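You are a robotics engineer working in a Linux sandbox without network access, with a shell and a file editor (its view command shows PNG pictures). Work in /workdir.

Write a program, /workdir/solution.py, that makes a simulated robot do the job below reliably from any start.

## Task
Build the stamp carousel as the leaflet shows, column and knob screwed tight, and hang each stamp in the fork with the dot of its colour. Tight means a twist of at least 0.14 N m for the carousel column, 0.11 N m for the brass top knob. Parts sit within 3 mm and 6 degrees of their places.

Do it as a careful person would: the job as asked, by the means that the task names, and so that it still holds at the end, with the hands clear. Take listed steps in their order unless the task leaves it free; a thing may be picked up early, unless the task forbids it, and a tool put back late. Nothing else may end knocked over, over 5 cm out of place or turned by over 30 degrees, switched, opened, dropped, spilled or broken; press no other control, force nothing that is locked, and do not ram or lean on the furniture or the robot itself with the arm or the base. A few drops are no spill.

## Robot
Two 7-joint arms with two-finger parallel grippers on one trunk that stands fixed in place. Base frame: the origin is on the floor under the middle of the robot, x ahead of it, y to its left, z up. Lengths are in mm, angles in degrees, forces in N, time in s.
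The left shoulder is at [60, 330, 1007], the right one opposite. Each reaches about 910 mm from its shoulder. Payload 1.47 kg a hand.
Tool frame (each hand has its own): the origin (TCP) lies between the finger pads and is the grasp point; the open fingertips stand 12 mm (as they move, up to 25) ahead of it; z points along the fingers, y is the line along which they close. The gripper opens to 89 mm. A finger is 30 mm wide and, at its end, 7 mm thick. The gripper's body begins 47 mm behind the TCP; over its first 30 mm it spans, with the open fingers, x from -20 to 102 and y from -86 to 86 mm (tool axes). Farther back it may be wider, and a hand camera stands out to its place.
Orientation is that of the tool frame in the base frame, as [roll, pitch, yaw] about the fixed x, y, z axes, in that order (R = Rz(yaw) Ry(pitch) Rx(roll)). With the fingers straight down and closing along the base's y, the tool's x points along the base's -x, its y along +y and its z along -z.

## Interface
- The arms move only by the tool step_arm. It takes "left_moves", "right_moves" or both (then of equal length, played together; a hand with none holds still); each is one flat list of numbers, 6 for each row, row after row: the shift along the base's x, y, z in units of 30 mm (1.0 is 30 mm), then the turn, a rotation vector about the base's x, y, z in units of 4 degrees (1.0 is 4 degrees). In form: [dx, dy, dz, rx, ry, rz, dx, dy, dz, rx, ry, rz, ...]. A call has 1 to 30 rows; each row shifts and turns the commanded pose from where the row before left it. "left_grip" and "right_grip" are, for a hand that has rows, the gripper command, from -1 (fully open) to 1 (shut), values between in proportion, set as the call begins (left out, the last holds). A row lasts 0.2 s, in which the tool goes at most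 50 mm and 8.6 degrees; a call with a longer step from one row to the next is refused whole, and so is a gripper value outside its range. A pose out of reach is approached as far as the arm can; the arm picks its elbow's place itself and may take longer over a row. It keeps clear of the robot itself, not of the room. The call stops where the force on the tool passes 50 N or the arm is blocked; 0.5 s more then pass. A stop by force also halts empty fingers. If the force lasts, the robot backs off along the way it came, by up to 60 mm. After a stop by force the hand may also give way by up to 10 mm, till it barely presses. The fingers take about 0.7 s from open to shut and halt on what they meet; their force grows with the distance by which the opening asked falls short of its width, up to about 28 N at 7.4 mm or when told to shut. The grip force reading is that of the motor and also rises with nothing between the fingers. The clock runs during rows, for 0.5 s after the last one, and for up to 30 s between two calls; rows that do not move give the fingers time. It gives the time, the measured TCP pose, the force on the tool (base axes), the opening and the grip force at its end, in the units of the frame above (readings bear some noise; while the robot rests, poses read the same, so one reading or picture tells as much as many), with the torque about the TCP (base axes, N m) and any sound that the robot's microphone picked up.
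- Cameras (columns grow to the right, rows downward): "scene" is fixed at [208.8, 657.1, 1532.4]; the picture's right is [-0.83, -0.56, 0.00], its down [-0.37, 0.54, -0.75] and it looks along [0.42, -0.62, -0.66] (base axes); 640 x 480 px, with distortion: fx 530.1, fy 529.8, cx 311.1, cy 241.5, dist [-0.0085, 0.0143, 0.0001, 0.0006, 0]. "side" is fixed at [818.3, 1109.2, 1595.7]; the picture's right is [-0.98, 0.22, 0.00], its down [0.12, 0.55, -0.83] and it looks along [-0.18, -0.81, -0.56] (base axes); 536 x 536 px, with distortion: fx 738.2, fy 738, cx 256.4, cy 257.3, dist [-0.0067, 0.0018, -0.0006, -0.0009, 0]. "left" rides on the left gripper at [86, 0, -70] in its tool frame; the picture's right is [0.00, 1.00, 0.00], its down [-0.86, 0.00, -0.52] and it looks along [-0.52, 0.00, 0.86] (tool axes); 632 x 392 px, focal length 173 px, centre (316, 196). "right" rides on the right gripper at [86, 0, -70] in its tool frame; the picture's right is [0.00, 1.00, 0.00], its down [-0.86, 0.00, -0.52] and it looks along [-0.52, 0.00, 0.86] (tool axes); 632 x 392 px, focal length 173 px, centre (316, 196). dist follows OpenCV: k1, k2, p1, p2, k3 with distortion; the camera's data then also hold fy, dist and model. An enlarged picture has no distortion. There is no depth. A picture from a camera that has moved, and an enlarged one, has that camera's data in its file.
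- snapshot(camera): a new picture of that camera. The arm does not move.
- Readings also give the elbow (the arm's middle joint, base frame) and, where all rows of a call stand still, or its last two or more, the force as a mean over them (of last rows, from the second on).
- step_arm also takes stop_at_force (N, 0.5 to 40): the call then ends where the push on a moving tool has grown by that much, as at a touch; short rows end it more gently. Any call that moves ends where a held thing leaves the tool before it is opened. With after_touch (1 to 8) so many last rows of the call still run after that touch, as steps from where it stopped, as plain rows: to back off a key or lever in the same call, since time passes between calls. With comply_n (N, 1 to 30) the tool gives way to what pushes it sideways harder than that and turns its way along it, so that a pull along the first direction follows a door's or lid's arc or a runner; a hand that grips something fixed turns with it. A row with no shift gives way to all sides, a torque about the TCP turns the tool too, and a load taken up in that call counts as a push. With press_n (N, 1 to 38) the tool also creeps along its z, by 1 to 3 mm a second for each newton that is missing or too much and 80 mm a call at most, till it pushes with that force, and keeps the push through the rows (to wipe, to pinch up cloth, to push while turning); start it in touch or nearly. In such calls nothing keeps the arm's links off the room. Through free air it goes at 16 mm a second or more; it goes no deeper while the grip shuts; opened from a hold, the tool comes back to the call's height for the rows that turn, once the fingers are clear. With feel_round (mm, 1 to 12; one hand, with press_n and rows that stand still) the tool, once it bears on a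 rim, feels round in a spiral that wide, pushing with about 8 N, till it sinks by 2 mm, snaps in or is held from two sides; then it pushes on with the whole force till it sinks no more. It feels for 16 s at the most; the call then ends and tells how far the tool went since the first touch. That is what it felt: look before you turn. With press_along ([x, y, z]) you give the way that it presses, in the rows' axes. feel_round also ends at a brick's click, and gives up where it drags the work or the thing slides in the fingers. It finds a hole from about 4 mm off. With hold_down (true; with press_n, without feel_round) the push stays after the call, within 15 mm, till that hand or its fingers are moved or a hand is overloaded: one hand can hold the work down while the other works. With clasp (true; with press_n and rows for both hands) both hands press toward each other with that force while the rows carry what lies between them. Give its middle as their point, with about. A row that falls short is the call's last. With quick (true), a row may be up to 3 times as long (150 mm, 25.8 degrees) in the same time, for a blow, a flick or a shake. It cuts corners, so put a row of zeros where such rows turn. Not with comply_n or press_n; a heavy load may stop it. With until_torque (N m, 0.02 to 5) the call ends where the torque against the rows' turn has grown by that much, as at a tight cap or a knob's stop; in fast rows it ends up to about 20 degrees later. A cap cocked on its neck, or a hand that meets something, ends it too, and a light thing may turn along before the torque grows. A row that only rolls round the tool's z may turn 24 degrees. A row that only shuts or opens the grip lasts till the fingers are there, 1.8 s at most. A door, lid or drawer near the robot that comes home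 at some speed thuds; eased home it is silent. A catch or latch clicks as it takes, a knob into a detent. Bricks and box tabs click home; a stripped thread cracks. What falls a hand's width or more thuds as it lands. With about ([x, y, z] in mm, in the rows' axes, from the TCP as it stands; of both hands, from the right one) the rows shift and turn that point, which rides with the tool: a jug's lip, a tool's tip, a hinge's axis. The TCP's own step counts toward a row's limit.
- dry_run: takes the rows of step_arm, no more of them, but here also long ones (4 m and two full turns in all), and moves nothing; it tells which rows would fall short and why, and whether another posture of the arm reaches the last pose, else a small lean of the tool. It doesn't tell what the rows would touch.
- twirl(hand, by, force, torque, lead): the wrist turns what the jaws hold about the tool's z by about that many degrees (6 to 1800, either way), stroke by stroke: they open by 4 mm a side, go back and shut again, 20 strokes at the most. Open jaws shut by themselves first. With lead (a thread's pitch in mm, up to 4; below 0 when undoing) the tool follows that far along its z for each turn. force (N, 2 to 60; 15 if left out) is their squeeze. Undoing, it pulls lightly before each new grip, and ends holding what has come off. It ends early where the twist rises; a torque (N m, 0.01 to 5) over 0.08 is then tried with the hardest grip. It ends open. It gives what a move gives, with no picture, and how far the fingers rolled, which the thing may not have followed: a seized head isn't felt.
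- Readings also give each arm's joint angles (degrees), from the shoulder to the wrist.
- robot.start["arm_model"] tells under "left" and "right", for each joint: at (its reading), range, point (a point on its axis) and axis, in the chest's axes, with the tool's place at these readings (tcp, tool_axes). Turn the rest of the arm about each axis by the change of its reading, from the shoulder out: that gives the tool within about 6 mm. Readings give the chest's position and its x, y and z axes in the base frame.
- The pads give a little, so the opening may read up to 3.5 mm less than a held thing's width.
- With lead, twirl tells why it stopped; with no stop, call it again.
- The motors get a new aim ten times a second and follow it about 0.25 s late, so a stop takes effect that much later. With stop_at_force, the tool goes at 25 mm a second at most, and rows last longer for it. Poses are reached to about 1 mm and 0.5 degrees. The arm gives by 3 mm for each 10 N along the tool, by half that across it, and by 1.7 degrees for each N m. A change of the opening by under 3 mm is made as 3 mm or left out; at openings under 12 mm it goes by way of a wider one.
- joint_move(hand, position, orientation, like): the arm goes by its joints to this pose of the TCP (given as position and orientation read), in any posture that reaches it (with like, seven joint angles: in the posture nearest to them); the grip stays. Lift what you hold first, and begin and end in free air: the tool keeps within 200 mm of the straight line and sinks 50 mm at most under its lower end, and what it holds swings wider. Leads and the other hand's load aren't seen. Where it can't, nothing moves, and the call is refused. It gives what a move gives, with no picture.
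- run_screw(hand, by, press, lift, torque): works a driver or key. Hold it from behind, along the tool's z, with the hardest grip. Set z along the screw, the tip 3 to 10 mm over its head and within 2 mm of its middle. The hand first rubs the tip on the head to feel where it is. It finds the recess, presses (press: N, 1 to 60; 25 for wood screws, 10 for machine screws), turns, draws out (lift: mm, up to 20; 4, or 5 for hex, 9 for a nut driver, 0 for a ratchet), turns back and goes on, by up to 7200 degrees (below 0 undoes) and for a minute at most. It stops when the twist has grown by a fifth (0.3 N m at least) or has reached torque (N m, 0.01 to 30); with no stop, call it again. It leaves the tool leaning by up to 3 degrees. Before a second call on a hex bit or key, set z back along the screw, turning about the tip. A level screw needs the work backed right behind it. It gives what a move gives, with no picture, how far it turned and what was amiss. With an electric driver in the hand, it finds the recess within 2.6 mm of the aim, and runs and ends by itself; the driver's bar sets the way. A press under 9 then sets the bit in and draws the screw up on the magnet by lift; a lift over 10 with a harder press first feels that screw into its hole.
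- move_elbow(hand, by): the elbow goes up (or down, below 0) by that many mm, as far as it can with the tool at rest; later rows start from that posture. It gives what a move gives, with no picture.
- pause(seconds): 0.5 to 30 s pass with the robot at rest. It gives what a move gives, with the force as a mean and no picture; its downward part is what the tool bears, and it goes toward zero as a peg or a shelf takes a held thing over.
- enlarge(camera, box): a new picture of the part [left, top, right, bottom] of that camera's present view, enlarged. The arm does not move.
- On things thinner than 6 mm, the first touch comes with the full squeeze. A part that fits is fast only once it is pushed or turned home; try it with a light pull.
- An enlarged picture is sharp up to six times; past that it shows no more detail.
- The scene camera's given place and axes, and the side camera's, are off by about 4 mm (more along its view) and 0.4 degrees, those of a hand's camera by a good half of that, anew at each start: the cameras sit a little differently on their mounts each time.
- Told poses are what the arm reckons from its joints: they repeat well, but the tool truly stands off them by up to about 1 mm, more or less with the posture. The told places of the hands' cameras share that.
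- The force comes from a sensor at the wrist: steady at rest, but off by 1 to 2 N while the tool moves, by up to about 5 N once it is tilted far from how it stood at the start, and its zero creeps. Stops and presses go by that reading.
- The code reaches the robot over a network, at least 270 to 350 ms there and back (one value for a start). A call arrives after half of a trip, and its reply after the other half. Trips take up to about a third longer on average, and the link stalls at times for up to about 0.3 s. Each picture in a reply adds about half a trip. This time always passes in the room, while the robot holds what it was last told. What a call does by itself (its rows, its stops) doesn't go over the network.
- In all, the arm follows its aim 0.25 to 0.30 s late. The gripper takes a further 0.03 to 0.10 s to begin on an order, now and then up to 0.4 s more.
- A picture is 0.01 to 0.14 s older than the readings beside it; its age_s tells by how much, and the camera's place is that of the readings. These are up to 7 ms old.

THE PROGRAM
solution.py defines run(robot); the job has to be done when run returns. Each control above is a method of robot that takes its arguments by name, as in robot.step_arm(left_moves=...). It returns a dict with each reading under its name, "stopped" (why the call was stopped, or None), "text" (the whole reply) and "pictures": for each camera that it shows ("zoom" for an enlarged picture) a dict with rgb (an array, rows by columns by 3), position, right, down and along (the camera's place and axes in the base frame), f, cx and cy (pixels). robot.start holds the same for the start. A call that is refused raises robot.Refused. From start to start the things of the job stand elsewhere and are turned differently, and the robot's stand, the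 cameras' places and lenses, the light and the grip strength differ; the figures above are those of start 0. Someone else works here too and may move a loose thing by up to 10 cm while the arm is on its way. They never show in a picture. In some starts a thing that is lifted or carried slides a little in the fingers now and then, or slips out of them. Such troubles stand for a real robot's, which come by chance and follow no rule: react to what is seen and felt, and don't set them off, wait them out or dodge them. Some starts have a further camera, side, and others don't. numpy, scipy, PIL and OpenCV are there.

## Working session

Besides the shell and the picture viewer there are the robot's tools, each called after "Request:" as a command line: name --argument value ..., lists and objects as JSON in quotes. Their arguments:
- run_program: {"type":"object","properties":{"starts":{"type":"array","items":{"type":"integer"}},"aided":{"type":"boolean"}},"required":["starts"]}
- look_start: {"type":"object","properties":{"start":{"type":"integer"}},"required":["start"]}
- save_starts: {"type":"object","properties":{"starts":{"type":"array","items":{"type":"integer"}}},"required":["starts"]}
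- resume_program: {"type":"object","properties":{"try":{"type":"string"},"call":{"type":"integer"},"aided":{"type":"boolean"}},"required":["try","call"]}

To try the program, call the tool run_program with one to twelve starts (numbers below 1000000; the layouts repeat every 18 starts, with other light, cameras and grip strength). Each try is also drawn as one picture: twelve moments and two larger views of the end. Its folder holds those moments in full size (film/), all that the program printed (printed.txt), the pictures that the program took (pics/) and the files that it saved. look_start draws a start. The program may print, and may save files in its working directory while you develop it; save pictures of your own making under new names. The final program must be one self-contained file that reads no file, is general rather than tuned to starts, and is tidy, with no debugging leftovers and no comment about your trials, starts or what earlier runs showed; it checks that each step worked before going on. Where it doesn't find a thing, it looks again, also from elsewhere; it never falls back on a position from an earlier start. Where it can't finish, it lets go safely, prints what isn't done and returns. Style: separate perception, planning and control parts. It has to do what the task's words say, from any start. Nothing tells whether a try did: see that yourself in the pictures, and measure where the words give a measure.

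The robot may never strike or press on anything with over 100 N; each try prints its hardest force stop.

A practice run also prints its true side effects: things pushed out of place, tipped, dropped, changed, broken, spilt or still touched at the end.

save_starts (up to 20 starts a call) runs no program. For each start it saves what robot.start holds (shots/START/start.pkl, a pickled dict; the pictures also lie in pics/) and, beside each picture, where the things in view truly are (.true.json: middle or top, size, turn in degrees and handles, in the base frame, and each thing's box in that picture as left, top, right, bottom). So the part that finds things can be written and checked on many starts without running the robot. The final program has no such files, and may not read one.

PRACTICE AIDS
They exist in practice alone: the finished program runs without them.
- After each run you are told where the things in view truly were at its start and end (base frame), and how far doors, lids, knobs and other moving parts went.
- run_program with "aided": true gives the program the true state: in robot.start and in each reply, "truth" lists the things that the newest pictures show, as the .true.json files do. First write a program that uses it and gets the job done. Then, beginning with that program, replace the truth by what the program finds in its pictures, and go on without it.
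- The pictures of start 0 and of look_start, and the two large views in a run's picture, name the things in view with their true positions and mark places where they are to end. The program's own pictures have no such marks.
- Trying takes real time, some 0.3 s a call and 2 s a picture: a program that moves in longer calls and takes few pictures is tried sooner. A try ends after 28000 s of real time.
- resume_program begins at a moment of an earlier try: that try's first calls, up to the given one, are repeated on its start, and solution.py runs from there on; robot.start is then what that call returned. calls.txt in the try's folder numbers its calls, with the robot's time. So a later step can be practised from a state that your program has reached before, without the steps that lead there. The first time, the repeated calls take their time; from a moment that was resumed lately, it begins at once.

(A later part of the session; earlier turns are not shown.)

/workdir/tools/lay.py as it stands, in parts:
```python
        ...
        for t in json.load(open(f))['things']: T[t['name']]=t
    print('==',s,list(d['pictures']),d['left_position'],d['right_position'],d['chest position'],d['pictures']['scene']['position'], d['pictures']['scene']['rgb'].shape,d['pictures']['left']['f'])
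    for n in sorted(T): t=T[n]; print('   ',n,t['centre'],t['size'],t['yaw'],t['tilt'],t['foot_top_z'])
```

View /workdir/view/scenes0.png

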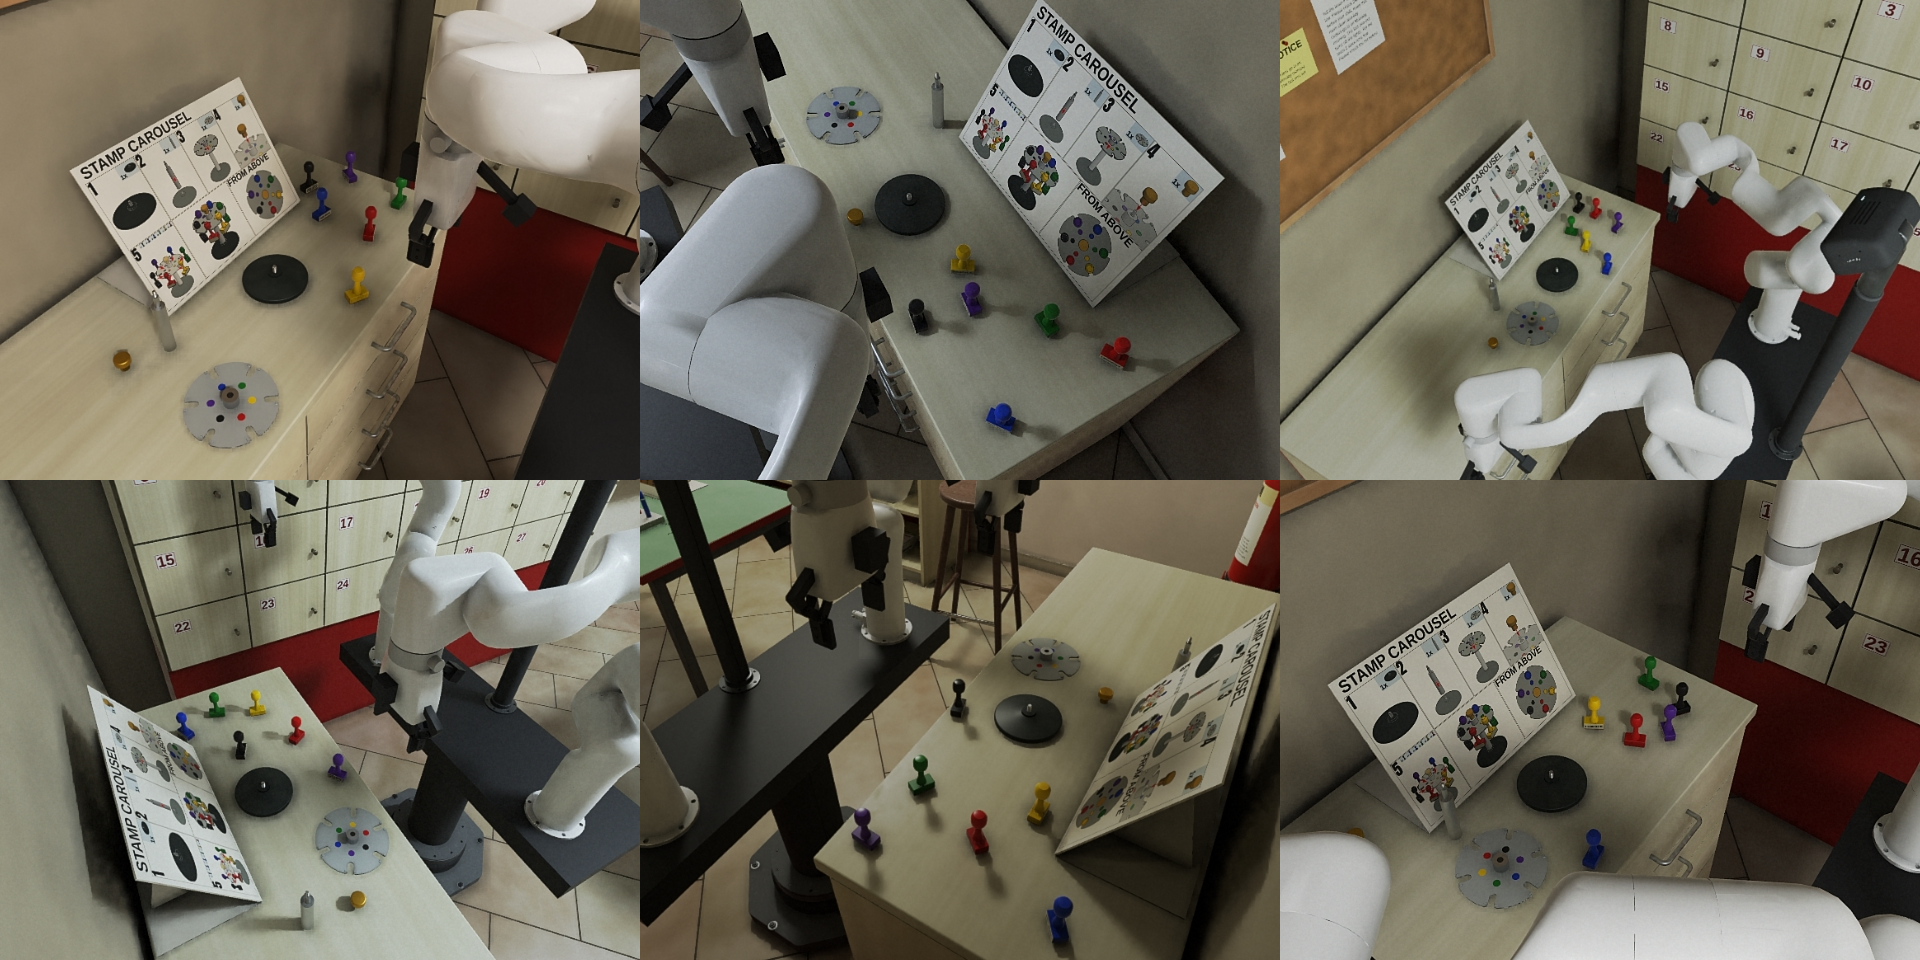

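View /workdir/view/scenes1.png

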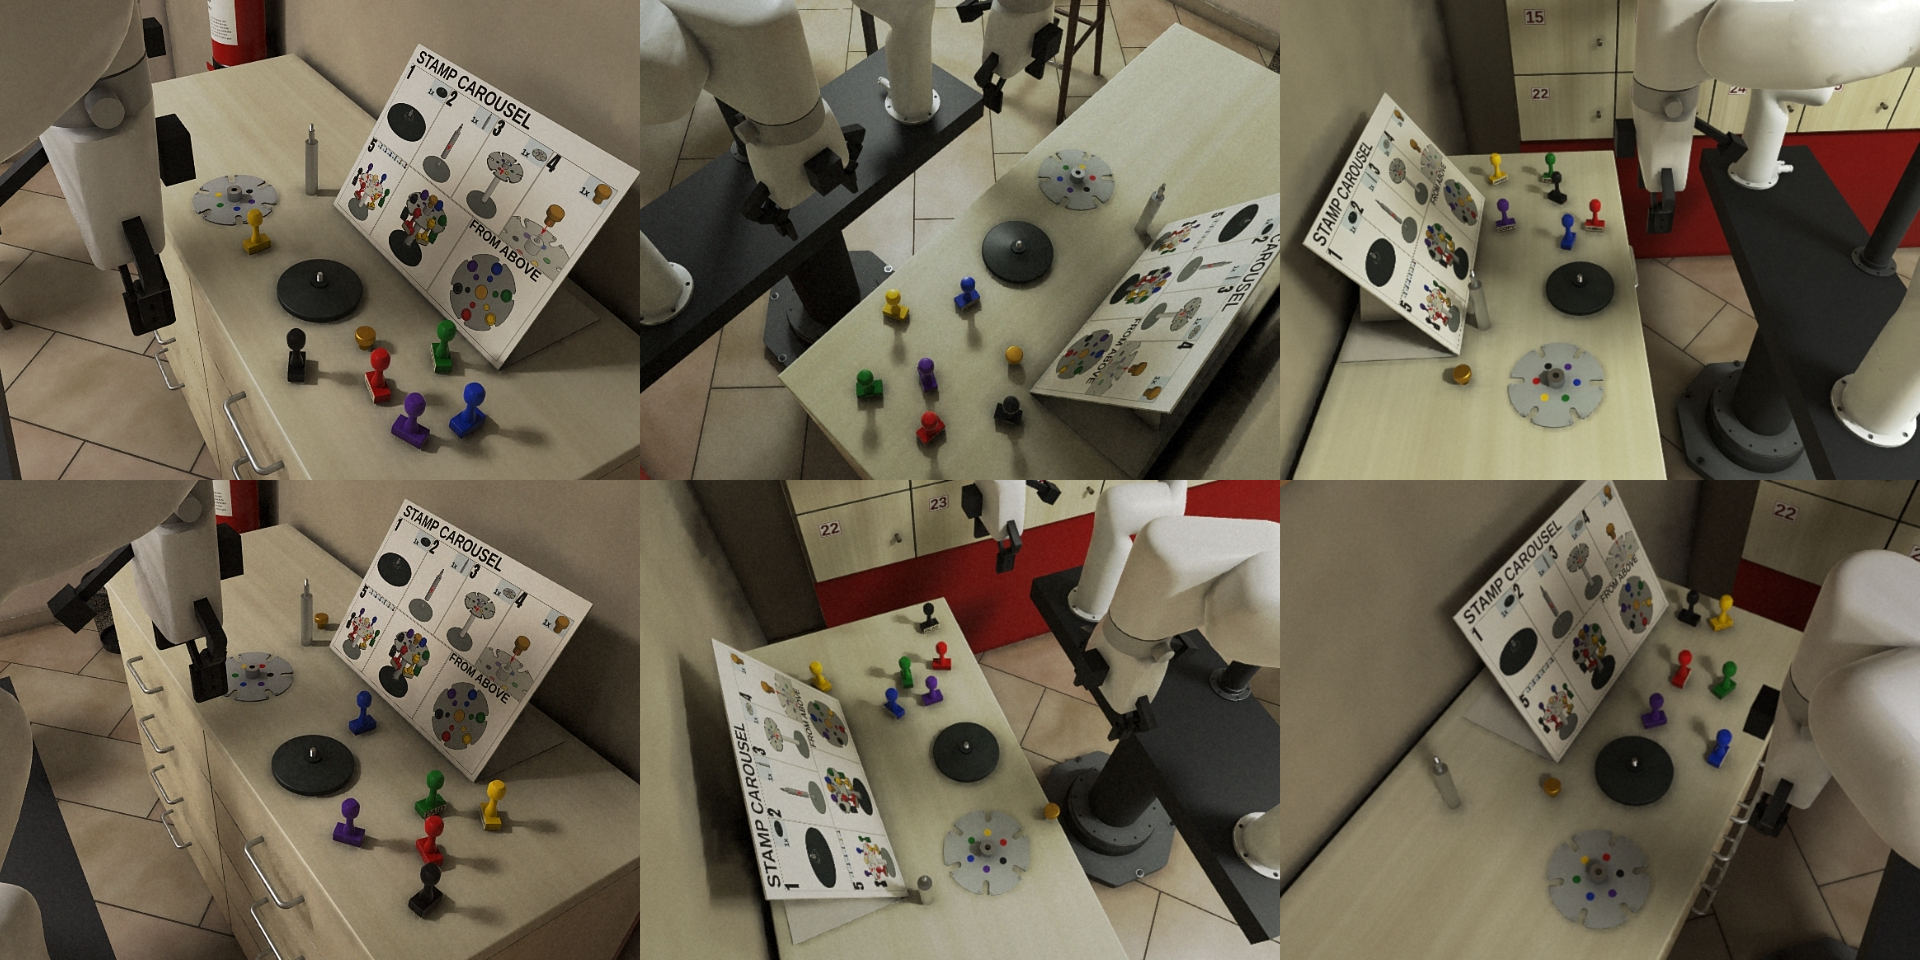

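View /workdir/view/scenes2.png

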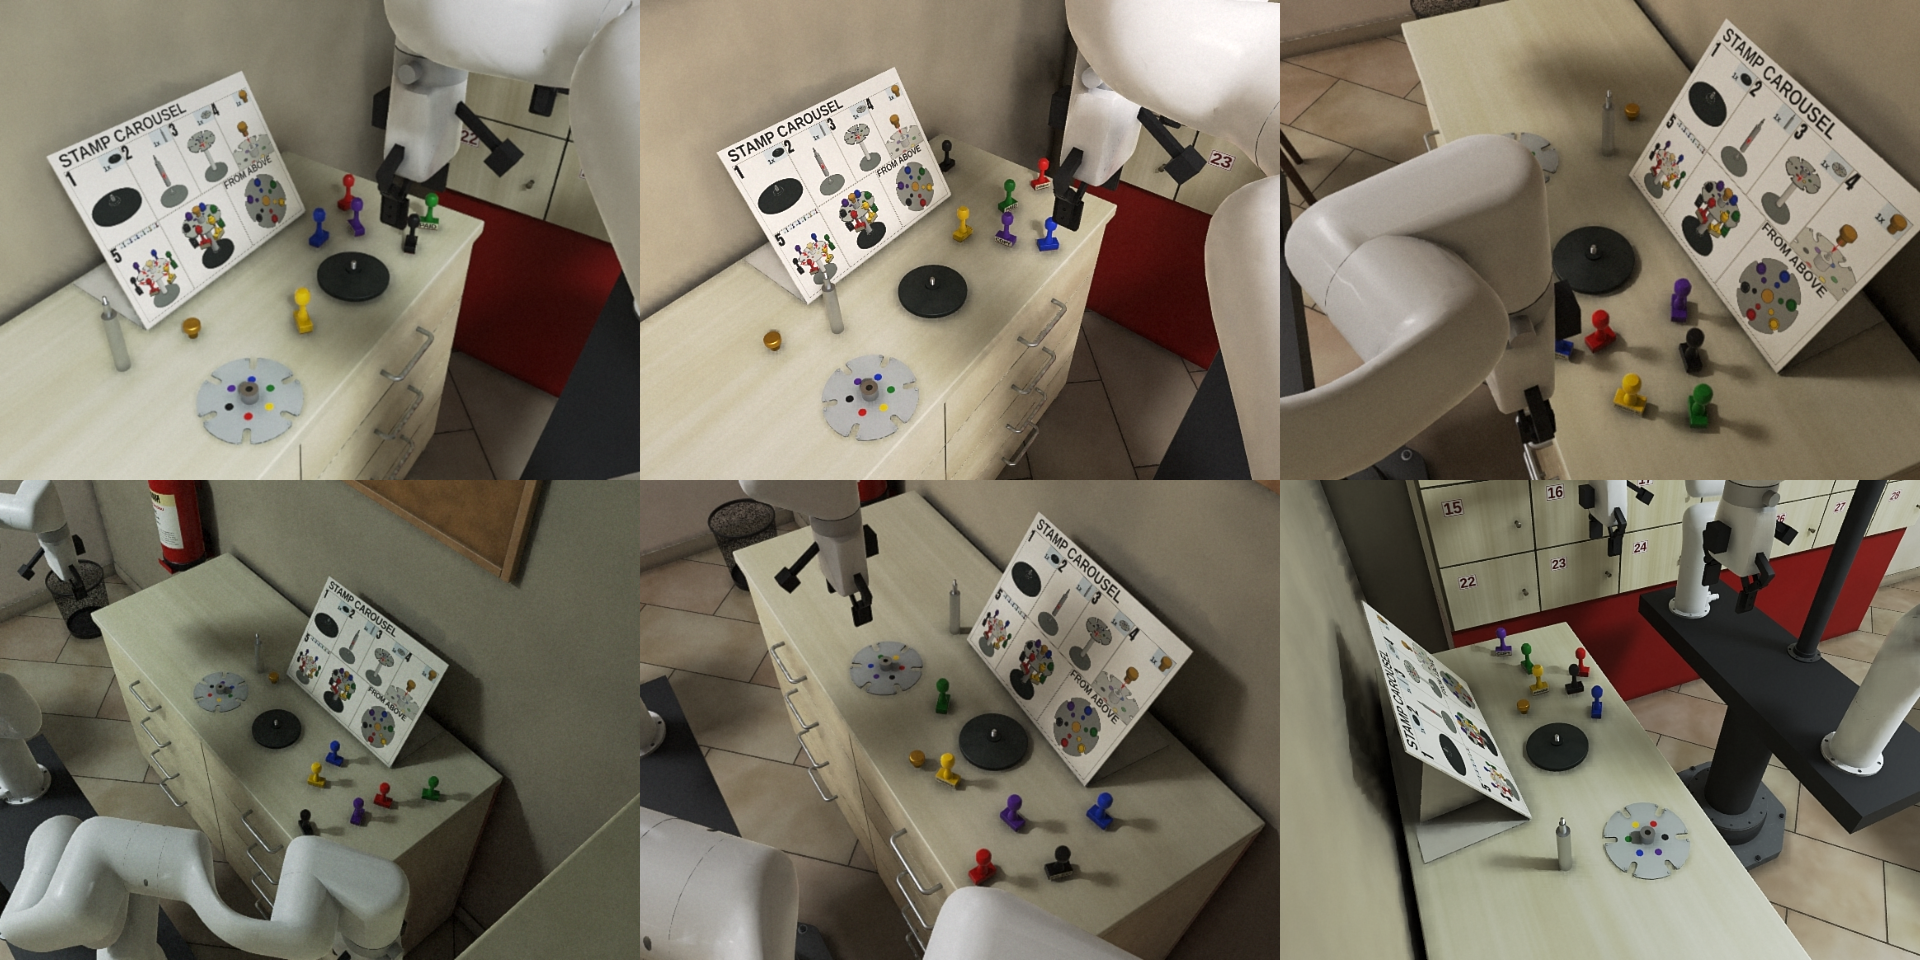

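```bash
cd /workdir; cat > solution.py <<'E'
import numpy as np, time
def run(robot):
    T={t['name']:t for t in robot.start['truth']} if isinstance(robot.start.get('truth'),list) else None
    print(robot.start.get('truth'))
    for box in ([70,70,310,320],[70,150,180,260],[130,120,240,230],[180,70,290,180],[120,220,220,320],[170,180,260,270],[220,150,310,240],[175,355,285,455],[235,245,315,310],[140,285,190,355],[105,343,140,378],[335,260,380,310],[350,200,390,246]):
        r=robot.enlarge(camera='scene',box=box)
        p=r['pictures']['zoom']; print(box,p['rgb'].shape,{k:v for k,v in p.items() if k!='rgb'},r['time'] if 'time' in r else None)
    for box in ([250,350,365,445],[165,270,255,340],[160,325,240,415],[165,415,205,455],[270,238,310,290],[215,195,255,245]):
        r=robot.enlarge(camera='side',box=box)
        p=r['pictures']['zoom']; print(box,p['rgb'].shape,{k:v for k,v in p.items() if k!='rgb'})
    print(r['text'])
    print([m for m in dir(robot) if not m.startswith('_')])
E
```

```text
(no output)
```

Request:
run_program --starts '[0]' --aided true

```text
start 0: the program ran to its end; ended at 9 s after 19 calls; force stops 0; side effects: none; picture: runs/002_start0/film.png
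truly, at the start (base frame, mm): iron carousel foot middle [675.0, 92.0, 819.0], turned 159.0 degrees; carousel wheel middle [571.0, 346.0, 811.0], turned -111.0 degrees; red office stamp middle [589.0, -125.0, 837.0], turned -68.0 degrees; yellow office stamp middle [521.0, 45.0, 837.0], turned 61.0 degrees; green office stamp middle [586.0, -257.0, 837.0], turned 92.0 degrees; blue office stamp middle [708.0, -124.0, 837.0], turned -100.0 degrees; purple office stamp middle [733.0, -284.0, 837.0], turned 148.0 degrees; black office stamp middle [790.0, -194.0, 837.0], turned -102.0 degrees; carousel column middle [729.0, 321.0, 869.0], turned 5.0 degrees; brass top knob middle [761.0, 393.0, 813.0], turned 35.0 degrees
truly, at the end (base frame, mm): iron carousel foot middle [675.0, 92.0, 819.0], turned 159.0 degrees; carousel wheel middle [571.0, 346.0, 811.0], turned -111.0 degrees; red office stamp middle [589.0, -125.0, 837.0], turned -68.0 degrees; yellow office stamp middle [521.0, 45.0, 837.0], turned 61.0 degrees; green office stamp middle [586.0, -257.0, 837.0], turned 92.0 degrees; blue office stamp middle [708.0, -124.0, 837.0], turned -100.0 degrees; purple office stamp middle [733.0, -284.0, 837.0], turned 148.0 degrees; black office stamp middle [790.0, -194.0, 837.0], turned -102.0 degrees; carousel column middle [729.0, 321.0, 869.0], turned 5.0 degrees; brass top knob middle [761.0, 393.0, 813.0], turned 35.0 degrees
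80, 640, 3) {'position': array([ 208.8,  657.1, 1532.4]), 'right': array([-0.8262, -0.5633,  0.    ]), 'down': array([-0.3707,  0.5437, -0.753 ]), 'along': array([ 0.4242, -0.6222, -0.658 ]), 'f': 7251.4, 'cx': 2904.5, 'cy': -1391.5, 'age_s': 0.089} None
[335, 260, 380, 310] (480, 640, 3) {'position': array([ 208.8,  657.1, 1532.4]), 'right': array([-0.8262, -0.5633,  0.    ]), 'down': array([-0.3707,  0.5437, -0.753 ]), 'along': array([ 0.4242, -0.6222, -0.658 ]), 'f': 5085.6, 'cx': -125.2, 'cy': -177.5, 'age_s': 0.055} None
[350, 200, 390, 246] (480, 640, 3) {'position': array([ 208.8,  657.1, 1532.4]), 'right': array([-0.8262, -0.5633,  0.    ]), 'down': array([-0.3707,  0.5437, -0.753 ]), 'along': array([ 0.4242, -0.6222, -0.658 ]), 'f': 5523.0, 'cx': -293.9, 'cy': 432.6, 'age_s': 0.087} None
[250, 350, 365, 445] (536, 536, 3) {'position': array([ 818.3, 1109.2, 1595.7]), 'right': array([-0.976 ,  0.2177,  0.    ]), 'down': array([ 0.1217,  0.5454, -0.8293]), 'along': array([-0.1806, -0.8094, -0.5588]), 'f': 3434.8, 'cx': 29.6, 'cy': -385.3, 'age_s': 0.094}
[165, 270, 255, 340] (536, 536, 3) {'position': array([ 818.3, 1109.2, 1595.7]), 'right': array([-0.976 ,  0.2177,  0.    ]), 'down': array([ 0.1217,  0.5454, -0.8293]), 'along': array([-0.1806, -0.8094, -0.5588]), 'f': 4400.1, 'cx': 544.4, 'cy': -16.6, 'age_s': 0.069}
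[160, 325, 240, 415] (536, 536, 3) {'position': array([ 818.3, 1109.2, 1595.7]), 'right': array([-0.976 ,  0.2177,  0.    ]), 'down': array([ 0.1217,  0.5454, -0.8293]), 'along': array([-0.1806, -0.8094, -0.5588]), 'f': 4391.9, 'cx': 603.3, 'cy': -403.2, 'age_s': 0.055}
[165, 415, 205, 455] (536, 536, 3) {'position': array([ 818.3, 1109.2, 1595.7]), 'right': array([-0.976 ,  0.2177,  0.    ]), 'down': array([ 0.1217,  0.5454, -0.8293]), 'along': array([-0.1806, -0.8094, -0.5588]), 'f': 9879.4, 'cx': 1223.6, 'cy': -2112.7, 'age_s': 0.047}
[270, 238, 310, 290] (536, 536, 3) {'position': array([ 818.3, 1109.2, 1595.7]), 'right': array([-0.976 ,  0.2177,  0.    ]), 'down': array([ 0.1217,  0.5454, -0.8293]), 'along': array([-0.1806, -0.8094, -0.5588]), 'f': 7600.8, 'cx': -78.3, 'cy': 198.7, 'age_s': 0.079}
[215, 195, 255, 245] (536, 536, 3) {'position': array([ 818.3, 1109.2, 1595.7]), 'right': array([-0.976 ,  0.2177,  0.    ]), 'down': array([ 0.1217,  0.5454, -0.8293]), 'along': array([-0.1806, -0.8094, -0.5588]), 'f': 7920.1, 'cx': 497.6, 'cy': 668.3, 'age_s': 0.062}
10.73 times; it has an f, cx and cy of its own
['Refused', 'start']
```

```bash
cd /workdir; ls runs/002_start0 runs/002_start0/pics; head -c 1500 runs/002_start0/printed.txt; cat runs/002_start0/calls.txt | head; python3 -c "
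import cv2,numpy as np,glob
f=sorted(glob.glob('runs/002_start0/pics/*zoom*.png'));print(len(f))
ims=[cv2.imread(x) for x in f]
cv2.imwrite('view/a.png',np.vstack([np.hstack(ims[1:4]),np.hstack(ims[4:7])]))
cv2.imwrite('view/b.png',np.vstack([np.hstack(ims[7:10]),np.hstack(ims[10:13])]))
cv2.imwrite('view/c.png',np.vstack([np.hstack(ims[13:16]),np.hstack(ims[16:19])]))
"
```

```text
runs/002_start0:
calls.txt
film
film.png
pics
printed.txt
solution.py

runs/002_start0/pics:
000_left.json
000_left.png
000_right.json
000_right.png
000_scene.json
000_scene.png
000_side.json
000_side.png
001_zoom.json
001_zoom.png
002_zoom.json
002_zoom.png
003_zoom.json
003_zoom.png
004_zoom.json
004_zoom.png
005_zoom.json
005_zoom.png
006_zoom.json
006_zoom.png
007_zoom.json
007_zoom.png
008_zoom.json
008_zoom.png
009_zoom.json
009_zoom.png
010_zoom.json
010_zoom.png
011_zoom.json
011_zoom.png
013_zoom.json
013_zoom.png
014_zoom.json
014_zoom.png
015_zoom.json
015_zoom.png
016_zoom.json
016_zoom.png
017_zoom.json
017_zoom.png
018_zoom.json
018_zoom.png
019_zoom.json
019_zoom.png
020_zoom.json
020_zoom.png
[{'name': 'iron carousel foot', 'centre': [675.0, 92.0, 819.0], 'size': [128.0, 128.0, 38.0], 'yaw': 159.0, 'tilt': 0, 'foot_top_z': [800.0, 838.0]}, {'name': 'carousel wheel', 'centre': [571.0, 346.0, 811.0], 'size': [150.0, 149.0, 21.0], 'yaw': -111.0, 'tilt': 0, 'foot_top_z': [800.0, 821.0]}, {'name': 'red office stamp', 'centre': [589.0, -125.0, 837.0], 'size': [40.0, 24.0, 74.0], 'yaw': -68.0, 'tilt': 0, 'foot_top_z': [800.0, 874.0]}, {'name': 'yellow office stamp', 'centre': [521.0, 45.0, 837.0], 'size': [40.0, 24.0, 74.0], 'yaw': 61.0, 'tilt': 0, 'foot_top_z': [800.0, 874.0]}, {'name': 'green office stamp', 'centre': [586.0, -257.0, 837.0], 'size': [40.0, 24.0, 74.0], 'yaw': 92.0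, 'tilt': 0, 'foot_top_z': [800.0, 874.0]}, {'name': 'blue office stamp', 'centre': [708.0, -124.0, 837.0], 'size': [40.0, 24.0, 74.0], 'yaw': -100.0, 'tilt': 0, 'foot_top_z': [800.0, 874.0]}, {'name': 'purple office stamp', 'centre': [733.0, -284.0, 837.0], 'size': [40.0, 24.0, 74.0], 'yaw': 148.0, 'tilt': 0, 'foot_top_z': [800.0, 874.0]}, {'name': 'black office stamp', 'centre': [790.0, -194.0, 837.0], 'size': [40.0, 24.0, 74.0], 'yaw': -102.0, 'tilt': 0, 'foot_top_z': [800.0, 874.0]}, {'name': 'carousel column', 'centre': [729.0, 321.0, 869.0], 'size': [22.0, 22.0, 139.0], 'yaw': 5.0, 'tilt': 0, 'foot_top_z': [800.0, 939.0]}, {'name': 'brass top knob', 'centre': [761.0, 393.0, 813.0], 'size': [28.0, 28.0, 27.0], 'yaw': 35.0, 'tilt': 0, 'foot_top_z': [800.0, 827.0]}]
[70, 70, 310, 320] (480, 1 0.2 s enlarge
2 0.7 s enlarge
3 1.3 s enlarge
4 1.8 s enlarge
5 2.3 s enlarge
6 2.8 s enlarge
7 3.3 s enlarge
8 3.7 s enlarge
9 4.2 s enlarge
10 4.7 s enlarge
19
```

View /workdir/view/a.png

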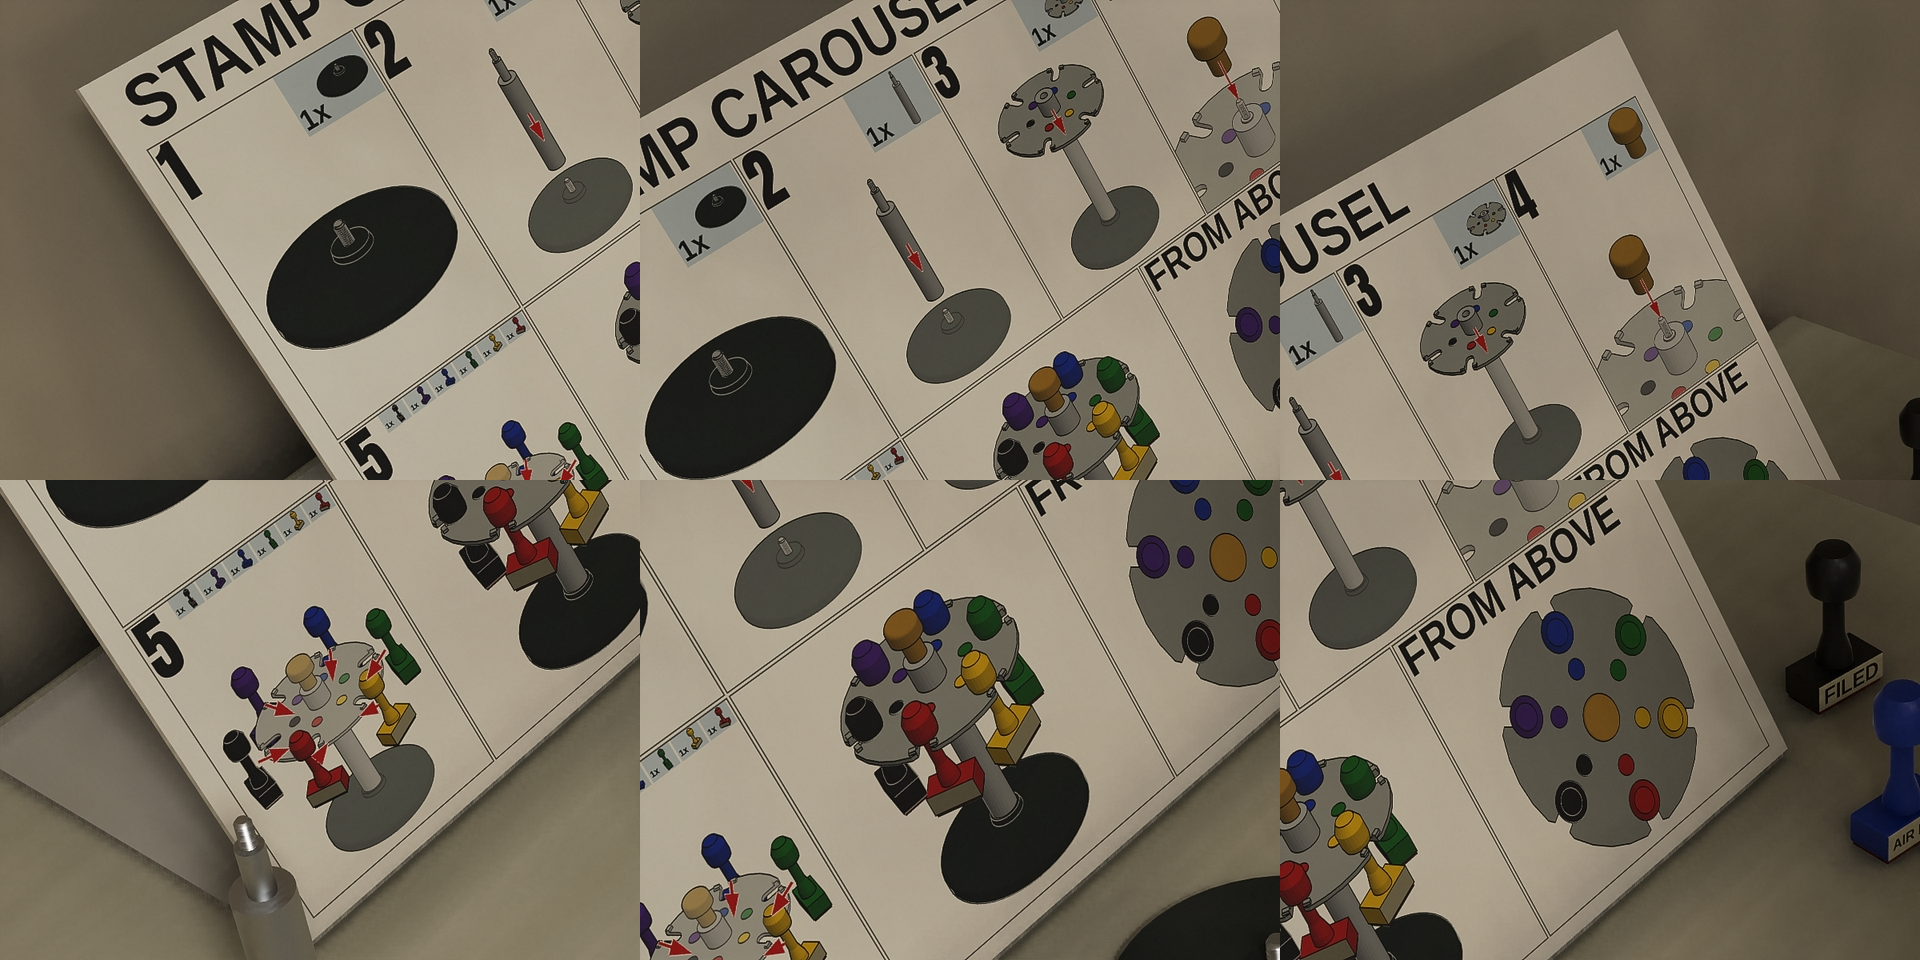

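View /workdir/view/b.png

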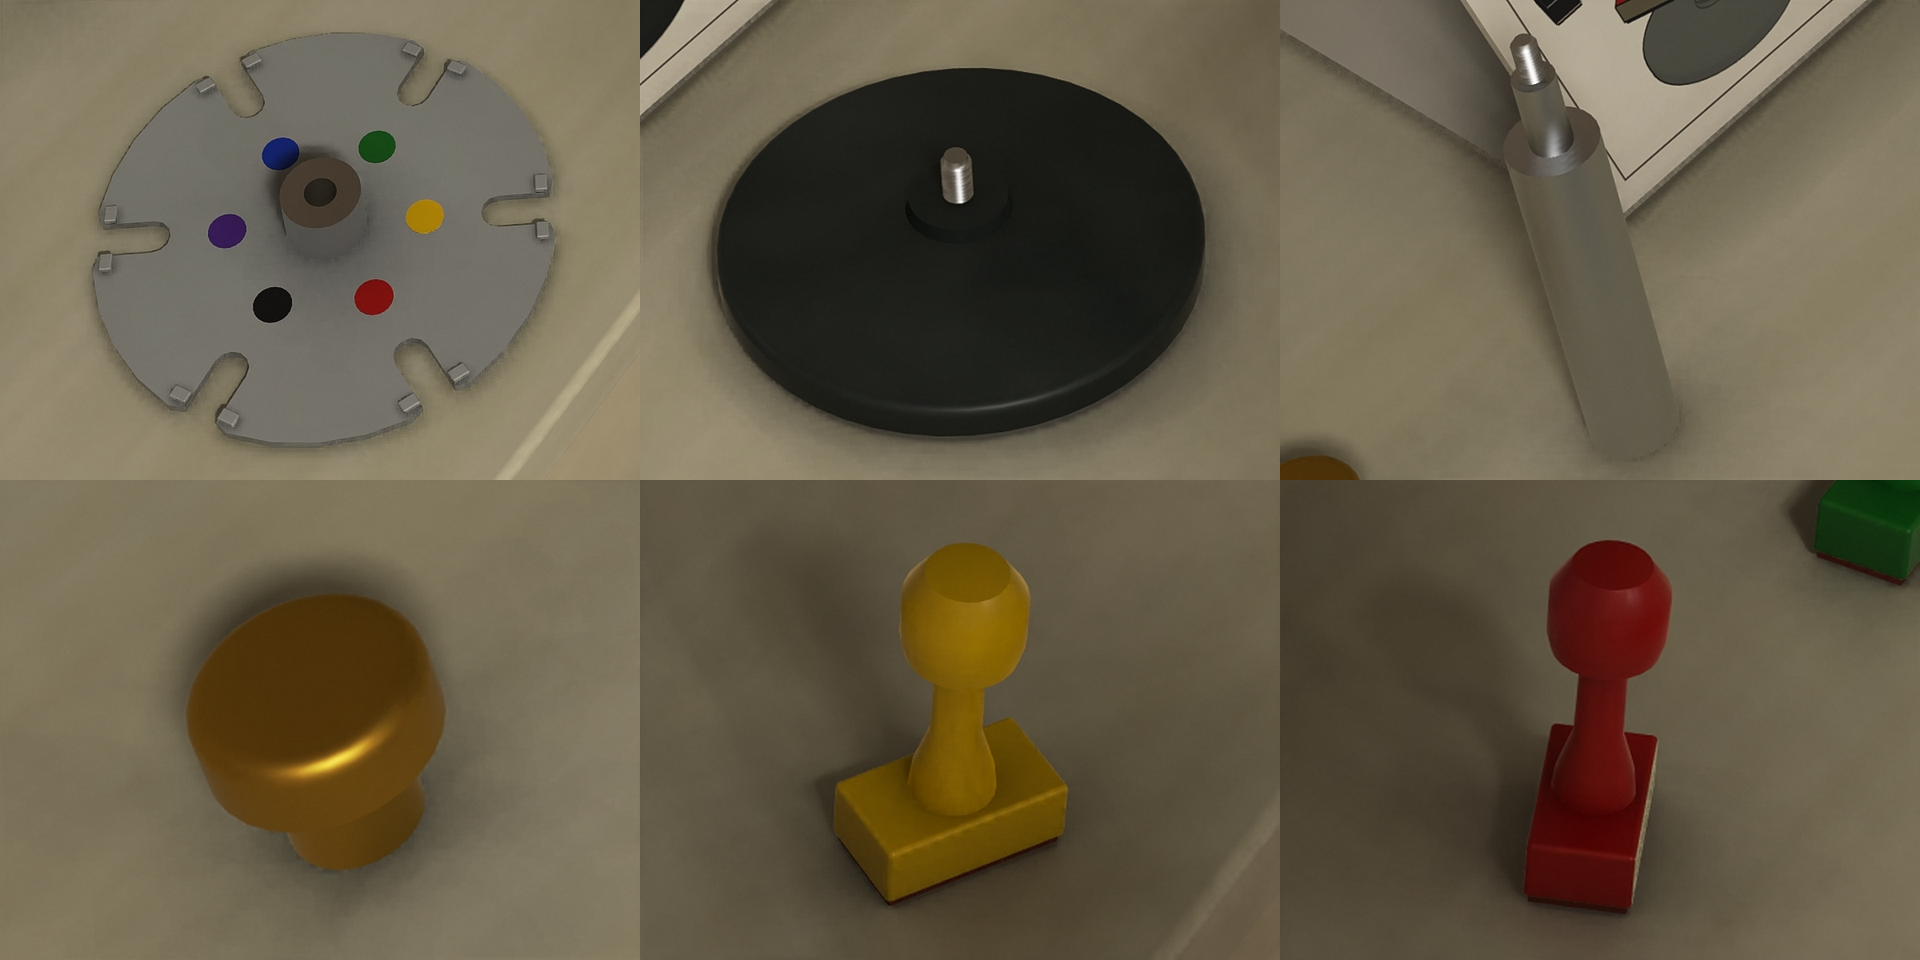

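View /workdir/view/c.png

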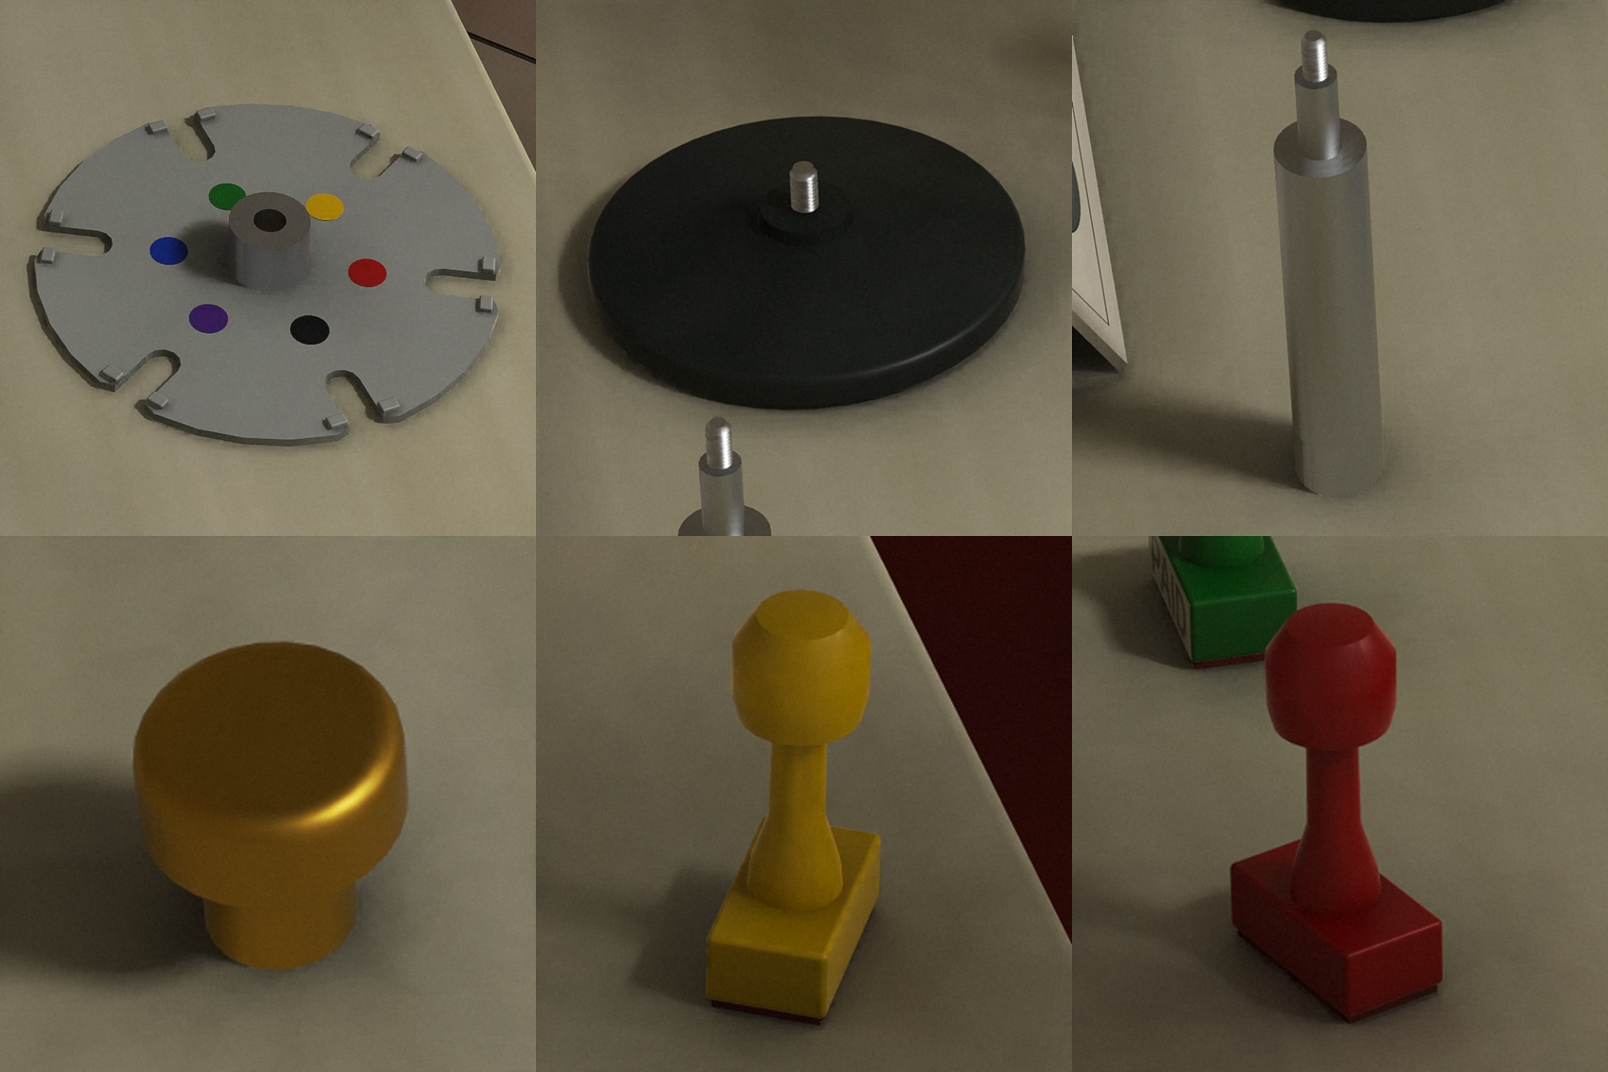

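```bash
cd /workdir; mkdir -p dev; cat > dev/base0.py <<'E'
import numpy as np, time, pickle, os, cv2
from scipy.spatial.transform import Rotation as Rot
def RPY(o): return Rot.from_euler('xyz',o,degrees=True).as_matrix()
def down(az,tilt=0):
    """tool x toward azimuth az; fingers lean toward tool x by tilt"""
    return Rot.from_euler('z',az,degrees=True).as_matrix()@Rot.from_euler('y',-tilt,degrees=True).as_matrix()@np.diag([1.,-1,-1])
class B:
    def __init__(s,robot): s.r=robot; s.last=dict(robot.start); s.n=0
    def call(s,name,**k):
        r=getattr(s.r,name)(**k); s.last.update(r); s.rep=r; return r
    def pose(s,h): return np.array(s.last[h+'_position']),RPY(s.last[h+'_orientation'])
    def rows(s,h,p,R,v=40,w=7,via=None):
        p0,R0=s.pose(h); R=R0 if R is None else R
        d=np.array(p)-p0; rv=Rot.from_matrix(R@R0.T).as_rotvec(degrees=True)
        n=int(max(1,np.ceil(np.linalg.norm(d)/v),np.ceil(np.linalg.norm(rv)/w)))
        return [list(d/n/30)+list(rv/n/4)]*n
    def go(s,h,p,R=None,v=40,w=7,grip=None,**k):
        rows=s.rows(h,p,R,v,w)
        for i in range(0,len(rows),30):
            a={h+'_moves':[float(x) for r in rows[i:i+30] for x in r]}
            if grip is not None: a[h+'_grip']=grip
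            r=s.call('step_arm',**a,**k)
            if r['stopped']: print('STOP',r['stopped']); break
        return r
    def grip(s,h,w):
        return s.call('step_arm',**{h+'_moves':[0.]*6,h+'_grip':float(np.clip(1-2*w/89,-1,1))})
    def rep1(s,h,tag=''):
        L=s.last; print(tag,L['time'],L[h+'_position'],L[h+'_orientation'],'F',L[h+'_force'],'T',L[h+'_wrist_torque'],'w',L[h+'_width'],L[h+'_finger_force'],'q',L[h+'_joint angles'],L['stopped'])
    def zoom(s,cam,P,rad,tag=None):
        c=s.cams[cam] if cam in('scene','side') else s.handcam(cam)
        d=np.array(P)-c['position']; z=d@c['along']; u=c['cx']+c['f']*(d@c['right'])/z; v=c['cy']+c['f']*(d@c['down'])/z; k=c['f']*rad/z
        H,W=s.r.start['pictures'][cam]['rgb'].shape[:2] if cam in s.r.start.get('pictures',{}) else {'left':(392,632),'right':(392,632),'scene':(480,640),'side':(536,536)}[cam]
        box=[int(max(0,u-k)),int(max(0,v-k)),int(min(W,u+k)),int(min(H,v+k))]
        r=s.call('enlarge',camera=cam,box=box); p=r['pictures']['zoom']
        if tag: s.save(tag,p)
        return p
    def save(s,tag,p):
        pickle.dump(dict(pic=p,state={k:v for k,v in s.last.items() if k not in('pictures','arm_model')}),open(tag+'.pkl','wb'))
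    def handcam(s,h):
        p,R=s.pose(h)
        return dict(position=p+R@[86,0,-70],right=R@[0,1,0],down=R@[-.856,0,-.517],along=R@[-.517,0,.856],f=173.3,cx=316,cy=196)
E
cat > dev/e1.py <<'E'
def run(robot):
    b=B(robot); b.cams=robot.start['pictures']; print(os.getcwd(), os.path.exists('/workdir/dev'))
    t=time.time()
    r=b.go('right',[450,-350,1120],down(90)); print(r['text'], list(r), time.time()-t)
    r=b.go('left',[480,330,1050],down(90)); b.rep1('left')
    r=b.go('left',[480,330,1050],down(0)); b.rep1('left')
    r=b.call('dry_run',left_moves=[10,0,0,0,0,0,2,0,0,0,0,0]); print(r)
    r=b.call('dry_run',left_moves=[2,0,0,0,0,0]); print(r)
    r=b.call('snapshot',camera='left'); print(r['text'],list(r)); b.save('snap',r['pictures']['left'])
    # gripper geometry
    b.go('left',[560,480,900],down(-12.6)); b.rep1('left')
    P=b.pose('left')[0]
    b.zoom('side',P+[30,0,90],150,'g_side_x')
    b.go('left',[560,480,900],down(77.4)); b.rep1('left')
    b.zoom('side',P+[0,0,90],150,'g_side_y')
    b.go('left',[560,480,900],down(-102.6),w=7) if False else None
    for w in (89,60,40,22,0):
        b.grip('left',w); b.rep1('left',w)
        b.zoom('side',P+[0,0,20],75,f'g_w{w}')
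        b.save(f'h_w{w}',b.call('snapshot',camera='left')['pictures']['left'])
    for w in (0,22,40,60,89):
        b.grip('left',w)
        b.go('left',[560,480,835],down(77.4))
        r=b.go('left',[560,480,800],down(77.4),v=1.5,stop_at_force=3); b.rep1('left',f'touch {w}')
        if w==0: print(r['text'])
        b.go('left',[560,480,840],down(77.4))
    b.go('left',[560,400,1000],down(0,31))
    for n,P,rad,dz in (('wheel',[571,346,803],90,0),('foot',[675,92,815],80,0),('knob',[761,393,813],25,0),('col',[729,321,869],80,0)):
        b.zoom('left',P,rad,'far_'+n)
    b.go('left',[520,346,900],down(0,0)); b.rep1('left')
    b.zoom('left',[571,346,803],85,'wheel1')
    b.zoom('left',[571,346,810],25,'wheel2')
    b.zoom('left',[571+63*np.cos(np.radians(9)),346+63*np.sin(np.radians(9)),803],25,'wheel3')
    b.save('snap2',b.call('snapshot',camera='left')['pictures']['left'])
    b.go('left',[480,330,1050],down(0))
E
cat dev/base0.py dev/e1.py > solution.py
```

```text
(no output)
```

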